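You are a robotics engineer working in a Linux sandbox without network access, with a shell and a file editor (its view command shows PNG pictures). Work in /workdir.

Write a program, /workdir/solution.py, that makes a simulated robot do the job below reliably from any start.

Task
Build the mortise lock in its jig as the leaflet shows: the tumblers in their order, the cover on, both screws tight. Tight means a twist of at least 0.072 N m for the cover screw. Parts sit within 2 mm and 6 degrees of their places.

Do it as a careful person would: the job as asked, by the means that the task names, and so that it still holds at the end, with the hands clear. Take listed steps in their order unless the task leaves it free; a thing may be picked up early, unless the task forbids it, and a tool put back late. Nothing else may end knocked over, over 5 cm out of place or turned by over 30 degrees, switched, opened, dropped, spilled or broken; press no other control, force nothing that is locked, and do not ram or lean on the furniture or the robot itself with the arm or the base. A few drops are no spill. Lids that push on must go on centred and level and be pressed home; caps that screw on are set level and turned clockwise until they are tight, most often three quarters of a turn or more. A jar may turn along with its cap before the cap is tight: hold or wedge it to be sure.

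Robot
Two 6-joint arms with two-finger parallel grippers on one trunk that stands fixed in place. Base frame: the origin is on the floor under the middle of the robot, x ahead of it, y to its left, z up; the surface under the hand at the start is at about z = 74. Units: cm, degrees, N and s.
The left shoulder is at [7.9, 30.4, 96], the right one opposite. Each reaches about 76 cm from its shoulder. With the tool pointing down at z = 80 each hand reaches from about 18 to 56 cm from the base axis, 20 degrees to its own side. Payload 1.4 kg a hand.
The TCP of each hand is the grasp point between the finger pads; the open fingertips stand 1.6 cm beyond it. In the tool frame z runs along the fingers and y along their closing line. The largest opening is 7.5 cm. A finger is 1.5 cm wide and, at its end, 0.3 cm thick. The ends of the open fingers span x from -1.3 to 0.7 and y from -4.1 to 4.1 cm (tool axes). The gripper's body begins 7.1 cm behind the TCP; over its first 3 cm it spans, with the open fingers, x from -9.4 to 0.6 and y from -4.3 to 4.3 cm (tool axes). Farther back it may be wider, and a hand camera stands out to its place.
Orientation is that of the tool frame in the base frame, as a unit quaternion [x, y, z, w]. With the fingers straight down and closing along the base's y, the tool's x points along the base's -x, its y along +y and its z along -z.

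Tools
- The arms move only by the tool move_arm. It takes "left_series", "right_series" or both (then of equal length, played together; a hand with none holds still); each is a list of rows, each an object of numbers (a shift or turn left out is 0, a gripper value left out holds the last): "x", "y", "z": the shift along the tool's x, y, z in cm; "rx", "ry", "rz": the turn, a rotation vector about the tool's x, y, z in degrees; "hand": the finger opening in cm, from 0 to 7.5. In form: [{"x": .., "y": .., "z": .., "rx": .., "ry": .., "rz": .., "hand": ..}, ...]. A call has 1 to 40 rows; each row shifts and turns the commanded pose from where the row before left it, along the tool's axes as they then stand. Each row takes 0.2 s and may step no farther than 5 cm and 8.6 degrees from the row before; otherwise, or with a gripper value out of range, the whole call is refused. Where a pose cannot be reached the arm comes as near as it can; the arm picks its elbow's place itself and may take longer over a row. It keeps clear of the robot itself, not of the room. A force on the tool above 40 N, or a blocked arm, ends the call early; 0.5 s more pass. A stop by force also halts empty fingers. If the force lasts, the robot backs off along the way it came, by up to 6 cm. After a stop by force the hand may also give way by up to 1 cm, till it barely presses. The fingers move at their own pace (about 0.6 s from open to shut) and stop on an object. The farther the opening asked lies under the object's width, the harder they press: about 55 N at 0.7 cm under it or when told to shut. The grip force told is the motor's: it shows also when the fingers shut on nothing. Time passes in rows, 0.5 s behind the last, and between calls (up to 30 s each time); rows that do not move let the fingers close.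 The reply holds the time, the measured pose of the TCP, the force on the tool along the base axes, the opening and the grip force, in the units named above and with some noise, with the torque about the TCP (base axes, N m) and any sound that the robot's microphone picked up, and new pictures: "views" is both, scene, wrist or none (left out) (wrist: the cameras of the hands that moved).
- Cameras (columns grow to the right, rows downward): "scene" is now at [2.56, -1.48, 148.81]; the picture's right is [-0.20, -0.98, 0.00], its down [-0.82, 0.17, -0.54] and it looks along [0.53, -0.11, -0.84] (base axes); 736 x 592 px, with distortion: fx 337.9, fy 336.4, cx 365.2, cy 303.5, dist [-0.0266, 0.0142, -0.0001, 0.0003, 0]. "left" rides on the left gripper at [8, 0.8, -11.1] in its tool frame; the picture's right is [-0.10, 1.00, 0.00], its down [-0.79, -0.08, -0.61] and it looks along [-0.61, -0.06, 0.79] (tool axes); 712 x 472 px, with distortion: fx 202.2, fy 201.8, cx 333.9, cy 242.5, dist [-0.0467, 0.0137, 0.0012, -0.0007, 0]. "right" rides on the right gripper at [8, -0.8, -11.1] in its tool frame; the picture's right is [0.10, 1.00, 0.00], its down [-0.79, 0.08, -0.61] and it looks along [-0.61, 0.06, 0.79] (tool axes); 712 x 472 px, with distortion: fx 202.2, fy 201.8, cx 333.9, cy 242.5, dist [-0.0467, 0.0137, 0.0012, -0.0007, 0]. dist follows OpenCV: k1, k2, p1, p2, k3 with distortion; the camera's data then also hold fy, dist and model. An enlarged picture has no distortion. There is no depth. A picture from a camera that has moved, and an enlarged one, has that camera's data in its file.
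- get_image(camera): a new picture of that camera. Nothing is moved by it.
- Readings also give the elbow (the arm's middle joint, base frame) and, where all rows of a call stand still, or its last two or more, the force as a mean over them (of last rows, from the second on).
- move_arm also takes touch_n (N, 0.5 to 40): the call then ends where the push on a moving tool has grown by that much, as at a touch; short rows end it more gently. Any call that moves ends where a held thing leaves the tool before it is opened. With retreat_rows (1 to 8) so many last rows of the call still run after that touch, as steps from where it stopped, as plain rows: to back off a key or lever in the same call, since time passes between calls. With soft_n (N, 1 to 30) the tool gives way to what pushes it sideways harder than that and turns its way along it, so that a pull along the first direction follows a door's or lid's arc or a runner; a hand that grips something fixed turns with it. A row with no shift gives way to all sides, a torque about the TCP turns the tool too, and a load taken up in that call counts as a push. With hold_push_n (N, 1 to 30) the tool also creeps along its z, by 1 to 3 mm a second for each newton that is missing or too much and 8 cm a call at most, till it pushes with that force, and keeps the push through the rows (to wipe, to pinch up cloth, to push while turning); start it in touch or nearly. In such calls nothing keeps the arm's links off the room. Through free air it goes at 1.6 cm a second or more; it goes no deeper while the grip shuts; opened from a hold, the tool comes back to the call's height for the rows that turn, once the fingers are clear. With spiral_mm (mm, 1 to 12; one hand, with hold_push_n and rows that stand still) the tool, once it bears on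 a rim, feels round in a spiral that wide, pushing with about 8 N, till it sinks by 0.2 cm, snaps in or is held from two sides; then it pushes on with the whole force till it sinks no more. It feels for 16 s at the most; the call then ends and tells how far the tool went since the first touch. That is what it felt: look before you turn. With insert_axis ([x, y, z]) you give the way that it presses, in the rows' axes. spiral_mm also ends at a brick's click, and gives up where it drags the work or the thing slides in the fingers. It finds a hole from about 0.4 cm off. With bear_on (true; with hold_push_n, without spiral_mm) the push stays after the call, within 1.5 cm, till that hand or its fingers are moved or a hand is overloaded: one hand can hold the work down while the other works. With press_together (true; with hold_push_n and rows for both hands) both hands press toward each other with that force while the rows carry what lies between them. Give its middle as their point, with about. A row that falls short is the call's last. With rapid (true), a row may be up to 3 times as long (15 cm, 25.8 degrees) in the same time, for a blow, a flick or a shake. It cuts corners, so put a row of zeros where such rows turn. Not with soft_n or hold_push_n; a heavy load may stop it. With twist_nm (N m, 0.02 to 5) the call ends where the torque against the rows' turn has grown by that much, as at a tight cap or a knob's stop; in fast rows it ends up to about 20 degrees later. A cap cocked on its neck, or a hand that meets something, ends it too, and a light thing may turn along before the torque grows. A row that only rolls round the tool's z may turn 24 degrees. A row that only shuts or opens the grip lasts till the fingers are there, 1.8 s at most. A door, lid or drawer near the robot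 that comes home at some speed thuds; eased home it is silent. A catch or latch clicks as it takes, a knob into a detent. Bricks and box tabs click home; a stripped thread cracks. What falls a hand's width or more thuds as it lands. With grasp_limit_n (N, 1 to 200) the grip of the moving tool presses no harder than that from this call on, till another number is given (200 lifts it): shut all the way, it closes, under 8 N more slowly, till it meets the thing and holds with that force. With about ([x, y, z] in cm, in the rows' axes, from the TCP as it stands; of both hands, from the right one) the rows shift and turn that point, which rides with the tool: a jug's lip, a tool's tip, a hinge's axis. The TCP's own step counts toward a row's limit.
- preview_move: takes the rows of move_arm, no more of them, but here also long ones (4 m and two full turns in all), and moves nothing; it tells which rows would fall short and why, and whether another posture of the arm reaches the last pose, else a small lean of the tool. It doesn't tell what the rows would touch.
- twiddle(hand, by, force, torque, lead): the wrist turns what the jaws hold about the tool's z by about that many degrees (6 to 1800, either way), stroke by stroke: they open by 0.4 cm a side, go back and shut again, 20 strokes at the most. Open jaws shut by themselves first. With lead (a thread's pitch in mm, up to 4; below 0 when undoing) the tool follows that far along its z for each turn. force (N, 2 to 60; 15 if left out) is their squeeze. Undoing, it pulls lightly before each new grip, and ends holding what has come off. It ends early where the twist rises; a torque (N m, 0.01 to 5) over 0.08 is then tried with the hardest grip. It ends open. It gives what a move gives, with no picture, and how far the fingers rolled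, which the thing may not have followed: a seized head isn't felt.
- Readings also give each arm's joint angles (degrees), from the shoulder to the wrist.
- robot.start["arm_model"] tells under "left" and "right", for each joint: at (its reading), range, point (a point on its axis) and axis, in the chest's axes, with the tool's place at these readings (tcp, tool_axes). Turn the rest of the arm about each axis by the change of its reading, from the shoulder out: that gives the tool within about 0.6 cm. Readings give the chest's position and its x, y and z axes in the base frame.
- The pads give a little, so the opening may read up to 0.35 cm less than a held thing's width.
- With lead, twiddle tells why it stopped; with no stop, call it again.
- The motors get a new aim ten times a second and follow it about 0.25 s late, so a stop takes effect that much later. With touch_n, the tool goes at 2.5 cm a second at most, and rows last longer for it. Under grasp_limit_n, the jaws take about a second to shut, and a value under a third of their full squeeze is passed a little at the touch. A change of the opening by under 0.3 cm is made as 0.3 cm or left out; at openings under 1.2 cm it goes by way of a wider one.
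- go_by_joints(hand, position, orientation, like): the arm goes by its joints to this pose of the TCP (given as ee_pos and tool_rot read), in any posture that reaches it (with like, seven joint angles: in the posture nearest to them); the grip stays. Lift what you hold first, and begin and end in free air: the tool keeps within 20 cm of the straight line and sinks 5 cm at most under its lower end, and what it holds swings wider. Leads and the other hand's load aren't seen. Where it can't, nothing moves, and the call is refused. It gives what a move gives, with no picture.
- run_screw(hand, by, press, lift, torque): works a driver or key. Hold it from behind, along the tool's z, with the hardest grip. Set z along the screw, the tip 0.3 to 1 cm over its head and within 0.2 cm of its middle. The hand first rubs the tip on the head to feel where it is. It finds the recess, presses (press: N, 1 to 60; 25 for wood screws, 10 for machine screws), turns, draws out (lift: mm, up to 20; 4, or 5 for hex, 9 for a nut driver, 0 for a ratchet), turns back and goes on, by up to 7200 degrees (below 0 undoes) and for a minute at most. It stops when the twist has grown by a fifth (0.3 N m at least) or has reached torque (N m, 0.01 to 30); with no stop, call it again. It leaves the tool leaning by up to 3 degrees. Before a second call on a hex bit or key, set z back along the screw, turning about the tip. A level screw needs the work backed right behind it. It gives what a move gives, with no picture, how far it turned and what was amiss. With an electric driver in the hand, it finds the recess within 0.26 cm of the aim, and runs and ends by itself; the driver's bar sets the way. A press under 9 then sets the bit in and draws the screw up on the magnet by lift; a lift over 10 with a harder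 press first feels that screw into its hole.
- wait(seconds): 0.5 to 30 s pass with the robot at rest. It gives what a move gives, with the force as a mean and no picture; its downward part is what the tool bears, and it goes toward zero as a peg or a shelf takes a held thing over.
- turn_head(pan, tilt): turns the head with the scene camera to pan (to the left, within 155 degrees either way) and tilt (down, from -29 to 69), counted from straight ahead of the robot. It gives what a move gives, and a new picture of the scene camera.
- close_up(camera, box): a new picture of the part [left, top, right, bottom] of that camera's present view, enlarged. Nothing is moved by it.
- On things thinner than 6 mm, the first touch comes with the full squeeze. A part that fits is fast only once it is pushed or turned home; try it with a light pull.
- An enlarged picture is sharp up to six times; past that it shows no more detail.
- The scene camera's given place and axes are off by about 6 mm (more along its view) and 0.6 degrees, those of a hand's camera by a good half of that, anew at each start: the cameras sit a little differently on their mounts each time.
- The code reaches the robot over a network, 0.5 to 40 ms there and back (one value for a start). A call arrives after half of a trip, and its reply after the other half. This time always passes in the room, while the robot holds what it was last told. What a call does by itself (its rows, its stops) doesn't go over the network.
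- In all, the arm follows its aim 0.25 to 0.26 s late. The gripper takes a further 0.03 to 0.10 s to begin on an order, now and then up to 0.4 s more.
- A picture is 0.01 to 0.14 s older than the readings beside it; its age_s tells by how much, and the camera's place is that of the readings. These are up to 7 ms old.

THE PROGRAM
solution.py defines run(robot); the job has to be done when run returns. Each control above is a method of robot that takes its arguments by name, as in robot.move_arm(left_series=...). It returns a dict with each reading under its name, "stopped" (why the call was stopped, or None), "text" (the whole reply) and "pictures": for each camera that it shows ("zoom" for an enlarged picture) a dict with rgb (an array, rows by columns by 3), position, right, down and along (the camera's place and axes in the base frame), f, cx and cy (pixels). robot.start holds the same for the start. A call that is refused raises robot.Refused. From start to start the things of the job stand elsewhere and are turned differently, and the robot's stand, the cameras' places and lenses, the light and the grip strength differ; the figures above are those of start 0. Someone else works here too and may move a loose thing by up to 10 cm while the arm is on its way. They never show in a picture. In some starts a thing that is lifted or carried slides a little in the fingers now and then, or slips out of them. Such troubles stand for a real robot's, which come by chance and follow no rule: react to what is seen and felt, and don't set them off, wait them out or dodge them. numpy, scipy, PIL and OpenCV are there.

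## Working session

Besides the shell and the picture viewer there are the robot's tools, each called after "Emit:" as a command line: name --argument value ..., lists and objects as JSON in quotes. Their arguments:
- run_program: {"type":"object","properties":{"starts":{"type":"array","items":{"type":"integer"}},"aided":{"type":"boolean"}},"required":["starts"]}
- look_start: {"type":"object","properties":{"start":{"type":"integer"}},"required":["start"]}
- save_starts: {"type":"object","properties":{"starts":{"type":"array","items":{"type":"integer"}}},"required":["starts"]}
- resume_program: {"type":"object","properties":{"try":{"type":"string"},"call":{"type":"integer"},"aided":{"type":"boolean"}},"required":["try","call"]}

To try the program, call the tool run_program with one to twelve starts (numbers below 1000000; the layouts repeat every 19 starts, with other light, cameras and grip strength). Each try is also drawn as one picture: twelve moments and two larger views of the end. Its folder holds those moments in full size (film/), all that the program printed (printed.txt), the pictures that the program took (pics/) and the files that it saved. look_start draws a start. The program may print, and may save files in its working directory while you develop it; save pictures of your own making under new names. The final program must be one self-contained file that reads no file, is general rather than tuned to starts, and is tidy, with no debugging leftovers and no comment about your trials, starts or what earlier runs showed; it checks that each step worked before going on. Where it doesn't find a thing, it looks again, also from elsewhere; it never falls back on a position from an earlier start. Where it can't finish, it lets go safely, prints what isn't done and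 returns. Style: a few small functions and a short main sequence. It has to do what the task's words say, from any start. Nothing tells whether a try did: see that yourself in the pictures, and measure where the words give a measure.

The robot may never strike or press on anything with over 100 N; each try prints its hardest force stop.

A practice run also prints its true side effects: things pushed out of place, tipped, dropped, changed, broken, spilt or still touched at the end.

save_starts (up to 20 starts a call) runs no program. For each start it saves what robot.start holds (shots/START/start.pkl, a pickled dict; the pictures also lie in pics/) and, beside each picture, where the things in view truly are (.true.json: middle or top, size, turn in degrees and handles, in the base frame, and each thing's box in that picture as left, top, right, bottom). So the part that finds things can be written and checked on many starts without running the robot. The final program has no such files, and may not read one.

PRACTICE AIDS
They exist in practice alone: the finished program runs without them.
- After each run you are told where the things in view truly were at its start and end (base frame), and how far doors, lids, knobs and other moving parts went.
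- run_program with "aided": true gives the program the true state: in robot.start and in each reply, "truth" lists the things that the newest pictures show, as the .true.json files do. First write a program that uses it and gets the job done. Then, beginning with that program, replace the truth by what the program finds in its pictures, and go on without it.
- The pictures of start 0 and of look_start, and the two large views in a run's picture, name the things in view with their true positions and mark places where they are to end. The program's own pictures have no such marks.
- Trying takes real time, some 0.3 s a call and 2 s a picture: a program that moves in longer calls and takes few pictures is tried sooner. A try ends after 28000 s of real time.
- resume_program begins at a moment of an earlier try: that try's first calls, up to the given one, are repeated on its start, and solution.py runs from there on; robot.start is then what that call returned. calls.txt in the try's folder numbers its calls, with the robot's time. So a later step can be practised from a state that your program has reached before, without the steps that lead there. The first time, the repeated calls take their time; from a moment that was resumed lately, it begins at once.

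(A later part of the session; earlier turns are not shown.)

View /tmp/a.png

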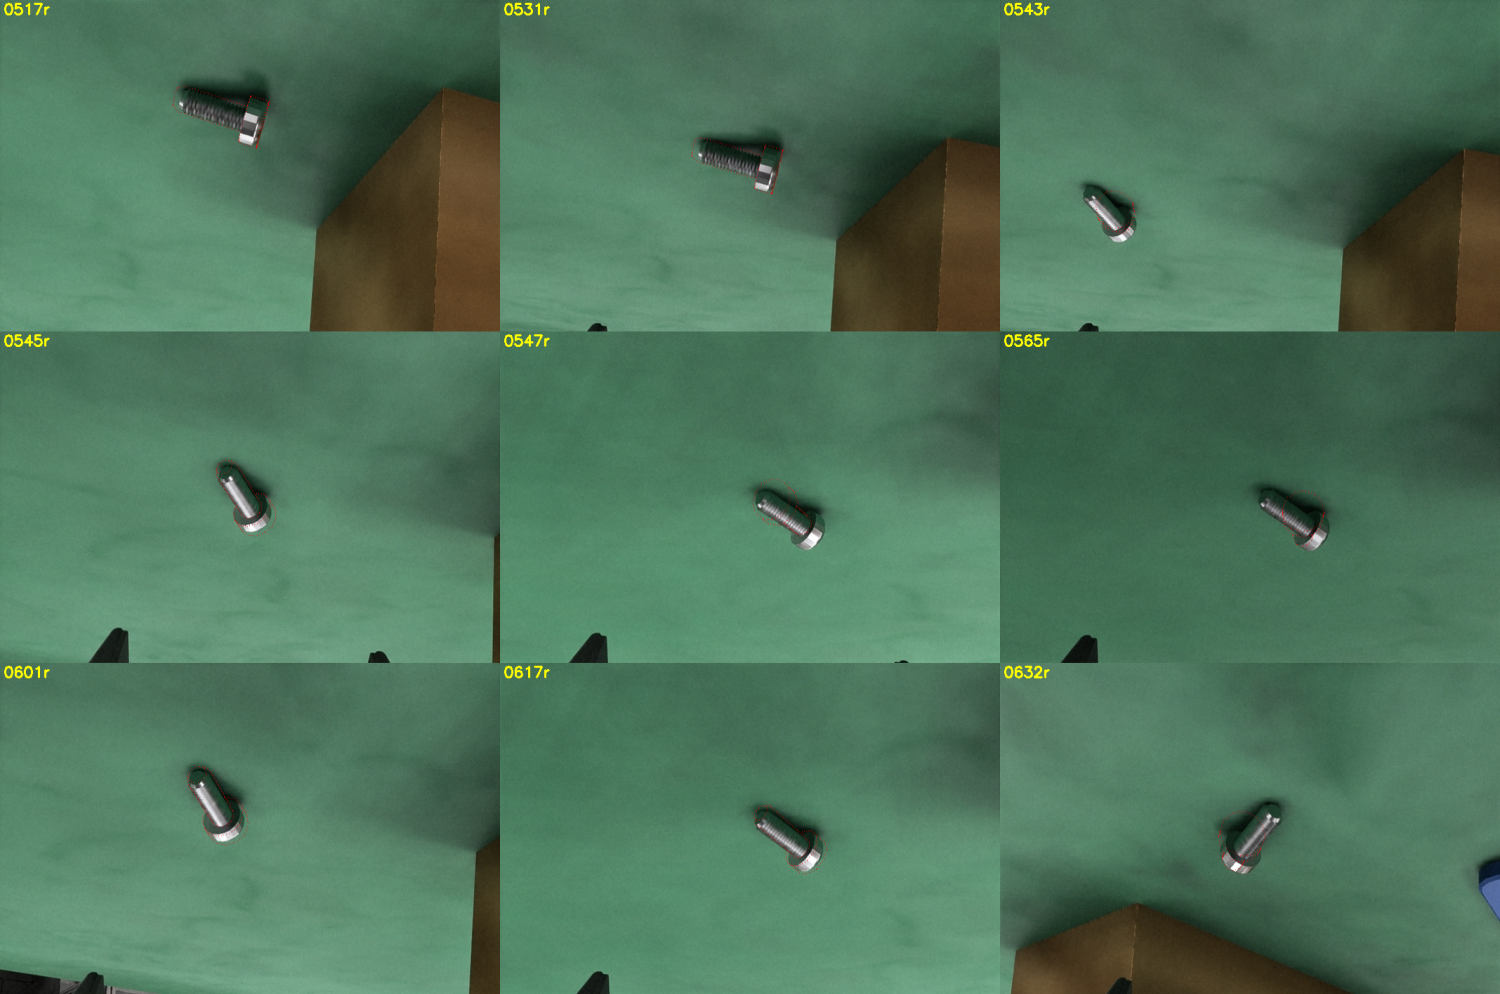

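```bash
cd /workdir/dev; wc -l v_*.py; cat v_hand.py
```

```text
   216 v_arm.py
    37 v_case.py
   199 v_cell.py
    74 v_chain.py
   191 v_drive.py
   421 v_geom.py
   500 v_hand.py
   130 v_job.py
   128 v_kit.py
    70 v_parts.py
   236 v_scene.py
  2202 total


# ---------------------------------------------------------------- picking up

HOVER = 3.5  # how high above a grasp the hand arrives and leaves
RISKY = 10  # what it takes off the ease of a grasp if the camera is blind there, or another part may be brushed
LEANS = [np.eye(4)] + [turn(z=a) @ turn(x=lean) @ turn(z=-a) for lean in (10, 20) for a in range(0, 360, 45)]
LEANS += [turn(z=-10), turn(z=10)]


def ease(cell, arm, part, poses, G, widths):
    """How roomy and easy grasps on a part at these poses are for the arm; -inf where they won't do."""
    ground = carry(poses, part.shape.points)[..., 2].min(initial=np.inf) - part.raised
    layout = (poses @ G).shape[:-2]
    tools, widths = (poses @ G).reshape(-1, 4, 4), np.broadcast_to(widths, layout).ravel()
    q, merit, i = np.full((len(tools), 6), np.nan), np.full(len(tools), -np.inf), tools[:, 2, 2] < (0.1 if part.shape is DRIVER else -0.25)
    if i.any():
        q[i] = arm.joints_for(tools[i])
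    i = np.flatnonzero(np.isfinite(q).all(1))
    if len(i):
        high = arm.joints_for(shift(z=max(HOVER, part.entry + 1.2)) @ tools[i], q[i])
        balls, obstacles = arm.balls(q[i], widths[i], False), cell.obstacles(part, ground)
        thin = balls[0, :, 3] < 0.5
        fingers, rest = clearance(obstacles, balls[:, thin], 0.35), clearance(obstacles, balls[:, ~thin], 2.5)
        strain = sum((1 - np.minimum(p - arm.chain.low, arm.chain.high - p) / 12).clip(0).sum(1) for p in (q[i], high))
        strain += (75 - q[i, 2]).clip(0) / 12  # a stretched arm lands less surely
        loose = [(p.shape, p.pose) for p in cell.parts if p is not part and p.pose is not None and not p.done]
        strain += RISKY * (clearance(loose, balls, 1.3) < 1.2)
        fits = (fingers > -0.06 - part.leeway) & (rest > 0) & np.isfinite(strain)
        merit[i] = np.where(fits, 5 * fingers + 0.8 * rest - strain - 2 * tools[i, 2, 2], -np.inf)
    return merit.reshape(layout)


def ease_of_taking(cell, arm, part):
    """ease for each grasp of a part where it lies: more if the hand already hovers over it, less if its like has failed."""
    G, widths, ranks = part.grasps
    leaning = 0.6 * part.akin(inv(part.pose) @ shift(z=-HOVER) @ arm.tool()) - part.misgivings
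    blind = cell.behind_stand(part.middle, shift(z=HOVER) @ part.pose @ G @ arm.eye)
    return ease(cell, arm, part, part.pose, G, widths + part.opening) - 0.5 * ranks + leaning - RISKY * blind


def ease_of_seating(cell, arm, part):
    """ease for each grasp of a part at the seat that suits it best."""
    G, widths, ranks = part.grasps
    merit, i = np.full(len(G), -np.inf), ranks < SPARE
    merit[i] = ease(cell, arm, part, cell.seats(part)[:, None], G[i], widths[i] + 0.4).max(0)
    return merit - part.misgivings


def choose_grasp(cell, part, goals, least=-np.inf, spare=False):
    """The best arm, grasp, width and goal for taking a part from where it lies to a goal of at least that ease; or None."""
    G, widths, ranks = part.grasps
    best, plan, eases = -np.inf, None, np.array([ease_of_taking(cell, arm, part) for arm in cell.arms])
    allowed = (spare | (ranks < SPARE)) & part.from_above(goals[0]) & ((eases > eases.max() - RISKY + 2) | (least == -np.inf))
    for arm, here in zip(cell.arms, np.where(allowed, eases, -np.inf)):
        i = np.argsort(-here)[:min(np.isfinite(here).sum(), 4000 // len(goals))]
        there = ease(cell, arm, part, goals[:, None], G[i], widths[i] + 0.4) - part.misgivings[i] if len(i) else here[:1]
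        merit = np.where(there > least, there + here[i], -np.inf) if len(i) else there
        if merit.max() > best:
            goal, k = np.unravel_index(merit.argmax(), merit.shape)
            best, plan = merit.max(), (arm, G[i[k]], widths[i[k]], goals[goal])
    return plan


def free_places(cell, part, down):
    """Poses in which a part would lie on the bare mat with that direction down, in no order."""
    low, high = part.shape.corners.min(0), part.shape.corners.max(0)
    footprint = np.array([(*p, 0) for p in product(*np.linspace(low, high, 7).T[:2], (low[2], high[2]))])
    bare = cv2.distanceTransform(cv2.medianBlur(cell.top.colours['mat'].astype(np.uint8), 3), cv2.DIST_L2, 3)
    attitudes = np.array([lying(part.shape, turn(z=yaw) @ standing_on(down / norm(down)), 0, 0, TABLE) for yaw in range(0, 360, 20)])
    poses = np.vstack([shift(x, y) @ attitudes for x, y in product(range(24, 60, 3), range(-66, 56, 3))])
    poses = np.random.default_rng(len(part.flops)).permutation(poses)[:4000]
    spots = carry(poses, footprint)
    pixels = cell.top.pixels(spots[..., :3]).clip(0, cell.top.size - 1).astype(int)
    even = bare[pixels[..., 1], pixels[..., 0]].min(1) > 2.2 * cell.top.scale(cell.lock[:3, 3])
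    return poses[even][clearance(cell.things(but=part), spots[even], 4.0) > 3]


def choose_stopover(cell, part, places, worths):
    """Like choose_grasp, with a place from which the part can best be taken on; worths rates each arm's grasps for that."""
    G, widths, _ = part.grasps
    places = places[:400]
    onward = np.full(len(places), -np.inf)
    for arm, worth in zip(cell.arms, worths):
        if np.isfinite(worth).any() and len(places):
            i = np.random.default_rng(0).choice(np.flatnonzero(np.isfinite(worth)), (len(places), 10))
            onward = np.maximum(onward, (worth[i] + ease(cell, arm, part, places[:, None], G[i], widths[i] + part.opening)).max(1))
    order = np.argsort(-onward)[:np.isfinite(onward).sum()]
    return next(filter(None, (choose_grasp(cell, part, places[order[k:k + 15]], spare=True) for k in range(0, len(order), 15))), None)


def choose_relay(cell, part, least=-np.inf):
    """A move to a place on the bench from which the part can be taken to a seat with at least that ease."""
    eases = np.array([ease_of_seating(cell, arm, part) for arm in cell.arms])
    worths = np.where(eases > least + 0.2, 2 * eases - part.grasps[2], -np.inf)
    return choose_stopover(cell, part, free_places(cell, part, part.bases[0]), worths)


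def choose_righting(cell, part):
    """A move that lets a part that has tumbled tip onto a better base, or else brings it to where that can be done."""
    (G, widths, _), now = part.grasps, -part.pose[2, :3]
    downs = [base + lean * now for lean, base in product((0.25, 0.5), part.bases) if base[2] < now[2] - 0.5 and base @ now > -0.55]
    downs = downs or [apply(turn(z=side), (1, 0, lean)) for lean, side in product((-0.35, -0.18), range(0, 360, 90))]
    stopovers, worths = free_places(cell, part, now), np.full((2, len(G)), -np.inf)
    choices = [places[np.abs(places[:, 1, 3] - cell.seats(part)[0, 1, 3]) < far][:60]
               for places in (free_places(cell, part, down) for down in downs) for far in (25, np.inf)]
    for places in filter(len, choices[::2] + choices[1::2]):
        plan = choose_grasp(cell, part, places, spare=True)
        if plan:
            return plan
        i = part.from_above(places[0]) & part.from_above(lying(part.shape, part.pose, 0, 0, TABLE))
        for arm, worth in zip(cell.arms * int(i.any()), worths):
            worth[i] = np.maximum(worth[i], ease(cell, arm, part, places[:, None], G[i], widths[i] + 0.4).max(0))
    return choose_stopover(cell, part, stopovers, worths) or cell.over_lock(part.middle) and choose_grasp(cell, part, stopovers[:60], spare=True)


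def choose_move(cell, part):
    """The next move that brings a part towards a seat. A detour over the bench is worth it for an easier hold there."""
    if not part.upright:
        return choose_righting(cell, part)
    best = max(ease_of_seating(cell, arm, part).max() for arm in cell.arms)
    for least in best - 1.7, best - 3.2, -np.inf:
        plan = choose_grasp(cell, part, cell.seats(part), least) or choose_relay(cell, part, least)
        if plan:
            return plan


def refine(views, shape, T, frame, slack, blockers, reach=0.3, turns=(np.eye(4),)):
    """A shape's pose near T, or near a turn of it, that fits the views best; and how well it does."""
    M, quality = locate(views, [(shape, T)], frame, slack, blockers, reach, turns, 6)
    return M @ T, quality


def best_guess(views, shape, guesses, slack, blockers, turns, least):
    """Of the poses refined from several guesses, the one that accounts for the most edges; None if it fits less well than least."""
    def merit(T, quality):
        return (quality - 0.45) * sum(len(visible_edges(view, [(shape, T)], blockers)[0]) for view in views)
    fits = [refine(views, shape, T, shift(*apply(T, shape.middle)), slack, blockers, turns=turns) for T in guesses]
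    T, quality = max(fits, default=(None, 0), key=lambda f: merit(*f))
    return T if quality > least else None


def guess_by_colour(cell, view, part, point, radius, level):
    """The few likeliest poses of a part within radius of a point in a hand camera's view."""
    (x, y, _), r = point, radius + 2
    top = overhead([view], x - r, x + r, y - r, y + r, np.clip(150 / radius, 14, 35))
    masks = {name: mask & top.rgb.any(2) for name, mask in top.colours.items()}
    others = [*cell.arms[0].hand()[:2], *cell.arms[1].hand()[:2], *cell.things(but=part), *cell.rests * (part.shape is SCREW)]
    masks = without(top, masks, [(shape, T) for shape, T in others if norm(T[:2, 3] - point[:2]) < r + 60] + [OUT_OF_REACH])
    found = sightings(top, masks, part, level, part.tumbled)
    if not part.tumbled and not (found and found[0][0] > SURE):
        found = sightings(top, masks, part, level, True)
    say('  guesses',['%.2f'%f[0] for f in found[:5]]) # DEBUG
    return [T for score, T in found[:4] if score > max(found[0][0] - 0.2, LIKELY)]


def grounded(cell, view, shape, T):
    """A lying shape's pose, moved along the line of sight till it rests on the mat or on a board."""
    middle = apply(T, shape.middle)
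    x, y = cell.top.pixels(middle).astype(int).clip(20)
    level = TABLE if cell.top.colours['mat'][y - 20:y + 20, x - 20:x + 20].sum() > 600 else BOARD
    return shift(*view.on_level(view.pixels(middle), middle[2] + level - apply(T, shape.corners)[:, 2].min()) - middle) @ T


def coiled(arm, T):
    """Whether a close look shows coils where the spring is guessed to be; from its end, the rocker has the same outline."""
    middle = apply(T, SPRING.middle)
    view = arm.look(middle, 3)
    x, y = view.pixels(apply(T, SPRING.inside)).astype(int).clip(0, view.size - 1).T
    return own_colour(view, SPRING, middle)[y, x].mean() > -0.1


def spot_on_bench(cell, arm, part, point, reach):
    """A part's pose within reach of a point on the bench, or None. The longer it is sought, the less well it need fit."""
    view = arm.look(point, part.shape.radius + reach)
    guesses = guess_by_colour(cell, view, part, point, part.shape.radius + reach, part.level)
    if guesses and part.pose is not None and alike(part.shape, part.pose, guesses[0], 2, 181) and not alike(part.shape, part.pose, guesses[0], 2, 15):
        guesses.append(shift(*apply(guesses[0], part.shape.middle) - part.middle) @ part.pose)
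    if part.shape in (SCREW, SPRING):  # the lean and the height of a round thing cannot be told from one side
        guesses = [grounded(cell, view, part.shape, T) for T in guesses if part.shape is SCREW or coiled(arm, T)][:1]
        return best_guess([view], part.looks, guesses, (1, 1, 0.02, 0.5, 0.5, 10), arm.hand(), LEANS[:1], 0.5)
    for guesses, least in (guesses, max(0.72 - 0.1 * len(part.decoys), 0.5)), ([part.pose] * (part.pose is not None), 0.74):
        T = best_guess([view], part.shape, guesses, (1, 1, 0.3, 6, 6, 10), arm.hand(), LEANS, least)
        if T is not None:
            return T


def spot_in_lock(cell, arm, part, point, reach):
    """A part's pose within reach of a point in or at the lock, as both cameras see it, or None."""
    point, reach, shape = np.r_[point[:2], cell.lock[2, 3] + 1], min(reach, 6), part.shape
    post_observer(cell, arm, arm.q, point + box(-1, 1, -1, 1, 0, 1))
    views = watch(cell, watchers(arm, shape), point, shape.radius + reach)
    guesses, known = [cell.seats(part)[0], *[part.pose] * (part.pose is not None)], cell.blockers(but=part)
    clues = Clues(views, shape, point, known)
    if shape is COVER:
        guesses.append(refine(views, COVER, guesses[0], guesses[0], (1, 1, 0.5, 8, 8, 10), known, reach, turned(most=48, step=6))[0])
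        T = best_guess(views, COVER, guesses, (1, 1, 0.5, 8, 8, 10), known, LEANS, 0.6)
        return T if T is not None and clues.best(T)[0] > 3 else None  # the open case has much the same outline
    if shape is SPRING and clues.best(guesses[0], cloud_of_shifts(0.1, 0.05, (-0.1, 0, 0.1, 0.2)))[0] > 3.5:
        return guesses[0]

    def rated(poses):
        fits = [refine(views, shape, T, shift(*apply(T, shape.middle)), (0.2, 0.2, 0.2, 4, 4, 4), known, 0.1) for T in poses]
        return [(quality + 0.015 * clues.best(T)[0] - 0.03 * sum(alike(shape, T, U, 1, 30) for U in part.decoys), T)
                for T, quality in fits if quality > 0.62 and clues.allow(T) and rests_on(cell.obstacles(part), shape, T)]
    found = rated(guesses + [around(shape, guesses[0], lean) for lean in LEANS[9:17]] + rummage(clues, point, reach))
    for rolls in [turn(*axis) for axis in 180 * np.eye(3)], LEANS[1:9]:
        found += rated([T @ around(shape, np.eye(4), roll) for T, roll in product(leaders(shape, found, 2, 0.7, 20), rolls)])
    say('  rummaged',np.sort([f[0] for f in found])[::-1][:4]) # DEBUG
    FOUND[:]=found # DEBUG
    merit, T = max(found, default=(0, None), key=lambda f: f[0])
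    if merit > (0.9 if shape is SPRING else 0.8):
        return T


FOUND=[] # DEBUG
def spot(cell, arm, part, point, reach):
    """Look for a part within reach of a point. Notes its pose, and tells whether it is there."""
    T = (spot_in_lock if cell.over_lock(point) else spot_on_bench)(cell, arm, part, point, reach)
    if T is not None:
        part.pose = part.unrolled(T)
        part.tumbled |= not part.upright
        note_if_seated(cell, part)
    return T is not None


def look_down_on(cell, point):
    """Bring the nearer hand's camera over a point; returns its arm, or None if there is no room."""
    arm = cell.arms[int(point[1] < 0)]
    q = viewpoints(cell, arm, point, (20, 26), 2.0, arm.other.body(arm.other.parked))
    if len(q):
        sights = (arm.tool(q) @ arm.eye)[:, :3, 3] - point
        travel(cell, arm, q[np.argmin(np.linalg.norm(sights[:, :2], axis=1))], hand=7.5)
        return arm


def search_for(cell, part):
    """Look for a part with the head, then with the hands: in the lock, if it may have got there, and all over the bench.

    After two false trails, what the head makes out only vaguely comes last.
    """
    take_stock(cell)
    hunch, handled = part.pose, any(p.shape is part.shape and p.origin is not None for p in cell.parts)
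    part.pose = None if part.vague and len(part.decoys) > 1 else hunch
    bench = np.roll([(x, y, BOARD) for y in range(-55, 46, 20) for x in (21, 40, 58)], 7 * len(part.decoys), 0)
    for point in [*apply(cell.lock, [(0, -5.5, 0), (0, 5.5, 0)])] * handled + [*bench]:
        arm = part.pose is None and look_down_on(cell, point)
        if arm:
            spot(cell, arm, part, point, 11)
    part.pose = hunch if part.pose is None else part.pose
    if part.pose is None:
        raise Setback('the %s is not to be seen' % part.name)


def approach(cell, part, choose):
    """Bring a hand over a loose part, looking until the plan that choose makes for it is settled. Returns that plan."""
    plan, planned_for, seen, trouble = None, None, False, 'cannot be made out'
    for looks in range(7):
        if looks < 2 or not plan or not alike(part.shape, planned_for, part.pose, 1, 10):
            plan, planned_for = choose(cell, part), part.pose
        if plan:
            arm, G, width, _ = plan
            hover = shift(z=HOVER) @ part.pose @ G
            if seen and alike(PALM, hover, arm.tool(), 4, 20):
                return plan
            try:
                travel(cell, arm, arm.joints_for(hover), hand=min(width + 4, 7.5))
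            except Setback:
                part.flops.append(G)
                raise
        elif seen and part.leeway < 0.4:
            part.leeway += 0.15
            continue
        else:
            arm = not seen and look_down_on(cell, part.middle)
        seen = arm and any(spot(cell, arm, part, part.middle, reach) for reach in (2.5, 11))
        if part.done:
            return None
        if not seen:
            trouble = 'is not where it was' if arm else 'cannot be reached'
            break
    part.decoys, part.pose = part.decoys + [part.pose], None
    raise Setback('the %s %s' % (part.name, trouble))


def feel_for_screw(arm, part, G):
    """Touch the ground beside a screw, and put the screw on that level along the line on which it was seen."""
    head = apply(part.pose, [0, 0, 1.56])
    sight = head - (arm.tool() @ arm.eye)[:3, 3]
    arm.move(shift(z=1.0) @ part.pose @ G)
    arm.press(sink=1.9)
    ground = min(apply(T, shape.corners)[:, 2].min() for shape, T in arm.hand()[:2]) - 0.05
    say('  ground',ground,head[2]) # DEBUG
    part.pose = shift(*sight * (ground + 0.42 - head[2]) / sight[2]) @ part.pose
    arm.move(shift(z=1.6) @ part.pose @ G)


def grasp(cell, arm, part, G, width, goal):
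    """Close on a part from above and lift it. A screw that is caught askew is only good for laying down elsewhere."""
    depth = 0.05 if cell.over_lock(part.middle) else max(-part.dip - 0.12 * min(len(part.decoys), 2), -0.35)
    if part.shape is SCREW and not cell.over_lock(part.middle):
        feel_for_screw(arm, part, G)
    arm.move(shift(z=1.6) @ part.pose @ G, hand=width + part.opening)
    arm.settle(shift(z=1.4) @ part.pose @ G, 0.1, 0.3)
    for _ in range(3):
        arm.move(shift(z=depth) @ part.pose @ G)
        if depth - 0.14 < (arm.tool() - part.pose @ G)[2, 3] < 0.19:
            break
    say('  at grasp',((arm.tool()-part.pose@G)@PINCH)[:3,3]) # DEBUG
    arm.grip(0, part.squeeze)
    square = arm.width > max(width - 0.4, 0.15)
    if arm.width > width + 0.2 or not (square or part.shape is SCREW and arm.width > 0.2):
        part.flops, part.decoys = part.flops + [G], part.decoys + [part.pose]
        arm.grip(max(width, arm.width) + part.opening)
        arm.lift(HOVER)
        raise Setback('the fingers did not close on the %s' % part.name)
    arm.load, part.origin, part.goal = [(part.shape, inv(G))], part.pose, goal if square else None
    part.pose, part.level, part.leeway, part.dip = None, TABLE + 0.25, 0, 0.25 if part.raised else part.dip
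    arm.lift(HOVER)
    if square:
        check_load(cell, arm, part, [arm.look(*load_view(arm))], turns=(0, -10, 10))


def load_view(arm):
    """The middle of what an arm holds, and the radius that takes it in."""
    (shape, held), = arm.load
    return apply(arm.tool() @ held, shape.middle), shape.radius + 0.6


def check_load(cell, arm, part, views, turns=(0,), slack=(0.15, 0.05, 0.15, 2, 5, 3)):
    """Note how the part now sits in the fingers, between which it may have swung round, and return its pose."""
    def fit_from(angles, slack):
        leans = [turn(*tool[:3, 1] * angle) for angle in angles]
        return refine(views, part.shape, tool @ arm.load[0][1], tool @ PINCH, slack, blockers, 0.4, leans)
    tool, blockers = arm.tool(), [(shape, T) for shape, T in cell.blockers() if shape is not part.shape or T is part.pose]
    if part.shape is SPRING:  # its coils make its lean hard to see, more so from one side
        turns, slack = (0,), (*slack[:4], 0.5 if len(views) == 1 else 3, slack[5])
    T, quality = fit_from(turns, slack)
    if quality < 0.56 and part.shape not in (DRIVER, SPRING):
        swung = fit_from(range(-60, 61, 10), np.multiply(slack, (1, 1, 1, 1, 6, 1)))
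        T, quality = swung if swung[1] > max(quality + 0.12, 0.6) else (T, quality)
    if quality < 0.3 + 0.1 * len(views) or arm.width < 0.2:
        raise Setback('the %s is not in the fingers' % part.name)
    arm.load = [(part.shape, inv(tool) @ T)]
    return T


# ---------------------------------------------------------------- putting in

def tool_for(arm, pose, height=0.0):
    """The tool pose that has the arm's load this high over a pose."""
    return shift(z=height) @ pose @ inv(arm.load[0][1])


def post_observer(cell, arm, q, marks, eye=None):
    """Bring the other camera to where it sees these points past the arm at q, from another side than eye or the arm's own."""
    other, point, body = arm.other, marks.mean(0), arm.body(q)
    options = viewpoints(cell, other, point, (17, 21, 26, 32, 39), 1.0, body + arm.body())
    eyes = (other.tool(options) @ other.eye)[:, :3, 3]
    sights, own = eyes - point, ((arm.tool(q) @ arm.eye)[:3, 3] if eye is None else eye) - point
    seen = np.mean([~np.any([shape.hides(apply(inv(T), eyes), apply(inv(T), mark)) for shape, T in body[:7] + cell.things()], 0)
                    for mark in marks], 0)
    distance = np.linalg.norm(sights, axis=1)
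    worth = seen * np.linalg.norm(np.cross(sights, own), axis=1) * (0.1 + (sights[:, 2] / distance).clip(0, 0.6)) / distance ** 1.7
    for goal in options[np.argsort(-worth * np.where((options == other.q).all(1), 1.25, 1))]:
        if (goal == other.q).all():
            return
        stops = route(cell, other, goal, arm.body())
        if stops is not None:
            return other.glide(*stops, hand=7.5)
    raise Setback('the %s camera finds no place to watch from' % other.side)


def watch(cell, arms, point, radius):
    """What these arms' cameras see of a place in the lock."""
    views = []
    for arm in arms:
        view, quality = view_of_lock(cell, arm, point, max(radius, 3.8))
        if quality < 0.5:
            view, quality = view_of_lock(cell, arm, point, max(radius, 6), 2.5)
        if quality < 0.45:
            raise Setback('the %s camera has lost the lock' % arm.side)
        arm.nudge(view.pose @ inv(arm.eye))
        views.append(view)
    return views


def watchers(arm, shape):
    """The arms whose cameras see both the lock and a thing at this arm's hand; the cover hides the lock from its own."""
    return [arm.other] if shape is COVER else [arm, arm.other]


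def sight_load(cell, arm, part):
    return check_load(cell, arm, part, watch(cell, watchers(arm, part.shape), *load_view(arm)))


def seated(part, T, seat, height, angle, share=1.0):
    """Whether a part at T is over its seat, within this height of it, this angle and this share of its blur."""
    miss = apply(T, part.shape.middle) - apply(seat, part.shape.middle)
    return norm(miss[:2]) < share * part.blur and -0.45 < miss[2] < height and norm(rotvec(T @ inv(seat))) < angle


def note_if_seated(cell, part):
    """Count a part that lies loose as done if its pose is that of its seat. A screw may still lean in its hole."""
    seat = min(cell.seats(part), key=lambda T: norm(rotvec(inv(T) @ part.pose)))
    if part.shape is SCREW:
        tip, head = apply(inv(seat) @ part.pose, [(0, 0, 0), RECESS])
        done = norm(tip[:2]) < 0.3 and norm(head[:2]) < 0.5 and -0.5 < tip[2] < 0.5
    else:
        done = seated(part, part.pose, seat, 0.22, 12 if part.shape is SPRING else 5.5)
    say('  noted',done,as_six(inv(seat)@part.pose)) # DEBUG
    if done:
        part.pose, part.done = seat, True


def try_entry(cell, arm, part, seat, aim):
    """One go at lining the held part up, off its seat by aim, and pressing it in; where it hangs, it is pushed on sideways.

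    Returns None once it is down, or else how far off centre it first came to rest.
    """
    if clearance(cell.obstacles(part), arm.balls(arm.reach(tool_for(arm, seat, part.drop)), loaded=False)) < -0.12:
        part.goal, part.jams = None, part.jams + 1
        raise Setback('the %s sits badly in the fingers' % part.name)
    target = shift(*aim) @ seat
    arm.settle(tool_for(arm, target, part.entry), 0.15, 0.2, above=0.35)
    sight_load(cell, arm, part)
    arm.settle(tool_for(arm, target, part.entry), 0.07, 0.17, above=0.35, tries=8)
    sink, height, aside, misses = (arm.tool() - tool_for(arm, seat, part.entry - 0.05))[2, 3], part.entry, np.zeros(2), []
    for _ in range(5):
        arm.press((tool_for(arm, target, max(height - 0.6, 0)), (*aside, -1)), (tool_for(arm, seat), (*aside, -part.push)), sink=sink)
        T = sight_load(cell, arm, part)
        down, miss = seated(part, T, seat, part.drop, 20 if part.shape is SCREW else 10), (T - seat)[:3, 3]
        misses.append(miss[:2])
        if down and seated(part, T, seat, part.drop, 20, 0.6) or norm(miss[:2]) > 0.2 * part.push:
            break
        way = -0.23 * part.push * miss[:2] / max(norm(miss[:2]), 0.07)
        sink, height, aside = 0, miss[2], way + aside * (aside @ way > 0)
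    if not down:
        arm.move(tool_for(arm, seat, part.entry + 1.0))
        return misses[0]


def lower_in(cell, arm, part, seat):
    """Bring the held part down into its seat, aiming a little against each miss."""
    aim = np.zeros(2)
    for _ in range(5):
        miss = try_entry(cell, arm, part, seat @ turn(z=part.twist), aim)
        if miss is None:
            return part.twist and arm.press((tool_for(arm, seat), (0, 0, -1)))
        aim = np.clip(aim - 0.08 * miss / max(norm(miss), 0.12), -0.2, 0.2)
    part.goal, part.jams = None, part.jams + 1
    raise Setback('the %s does not go in' % part.name)


def let_go(arm, part, opening):
    arm.follow([arm.q])
    arm.grip(arm.width + opening)
    part.pose, part.goal, arm.load = arm.tool() @ arm.load[0][1], None, []
    arm.lift(HOVER)


def put_down(cell, arm, part, place):
    travel(cell, arm, arm.joints_for(tool_for(arm, place, HOVER), spare=3))
    arm.move(tool_for(arm, place, 0.5))
    arm.press((tool_for(arm, place), (0, 0, -1)), sink=0.7)
    let_go(arm, part, part.opening)
    part.level = apply(place, part.shape.corners)[:, 2].min()


def set_aside(cell, arm, part):
    """Lay the held part on a near free place, on its base or just as it hangs; failing that, where it came from."""
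    held = arm.load[0][1]
    part.flops.append(inv(held))
    for height, down in product((0, 1.5), (part.bases[0], -(arm.tool() @ held)[2, :3])):
        places = free_places(cell, part, down)
        merit = ease(cell, arm, part, shift(z=height) @ places, inv(held), arm.width + 0.4)
        if np.isfinite(merit).any():
            return put_down(cell, arm, part, places[np.argmax(merit - np.linalg.norm((places - arm.tool())[:, :3, 3], axis=1) / 20)])
    put_down(cell, arm, part, part.origin)


def put_in(cell, arm, part, seat):
    """Line the held part up over its seat under both cameras, lower it in, let go and check that it sits."""
    high, low = (arm.joints_for(tool_for(arm, seat, part.entry + h), spare=3) for h in (2.5, 0.3))
    travel(cell, arm, high)
    marks = part.shape.corners[np.linspace(0, len(part.shape.corners) - 1, 12).astype(int)]
    post_observer(cell, arm, low, np.vstack([apply(shift(z=h) @ seat, marks) for h in (0.1, part.entry + 0.3)]))
    sight_load(cell, arm, part)
    lower_in(cell, arm, part, seat)
    let_go(arm, part, 0.6)
    if part.shape is not SPRING:  # its outline fits nearly anywhere in the case
        views = watch(cell, watchers(arm, part.shape), part.middle, part.shape.radius + 0.6)
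        T, quality = refine(views, part.shape, seat, seat @ shift(*part.shape.middle), (0.2, 0.2, 0.2, 3, 3, 5), cell.blockers(but=part))
        if quality > 0.6:
            part.pose = T
            note_if_seated(cell, part)
    if not part.done and not spot(cell, arm, part, part.middle, 2.5):
        part.pose = None
    if not part.done:
        raise Setback('the %s does not sit right' % part.name)
```

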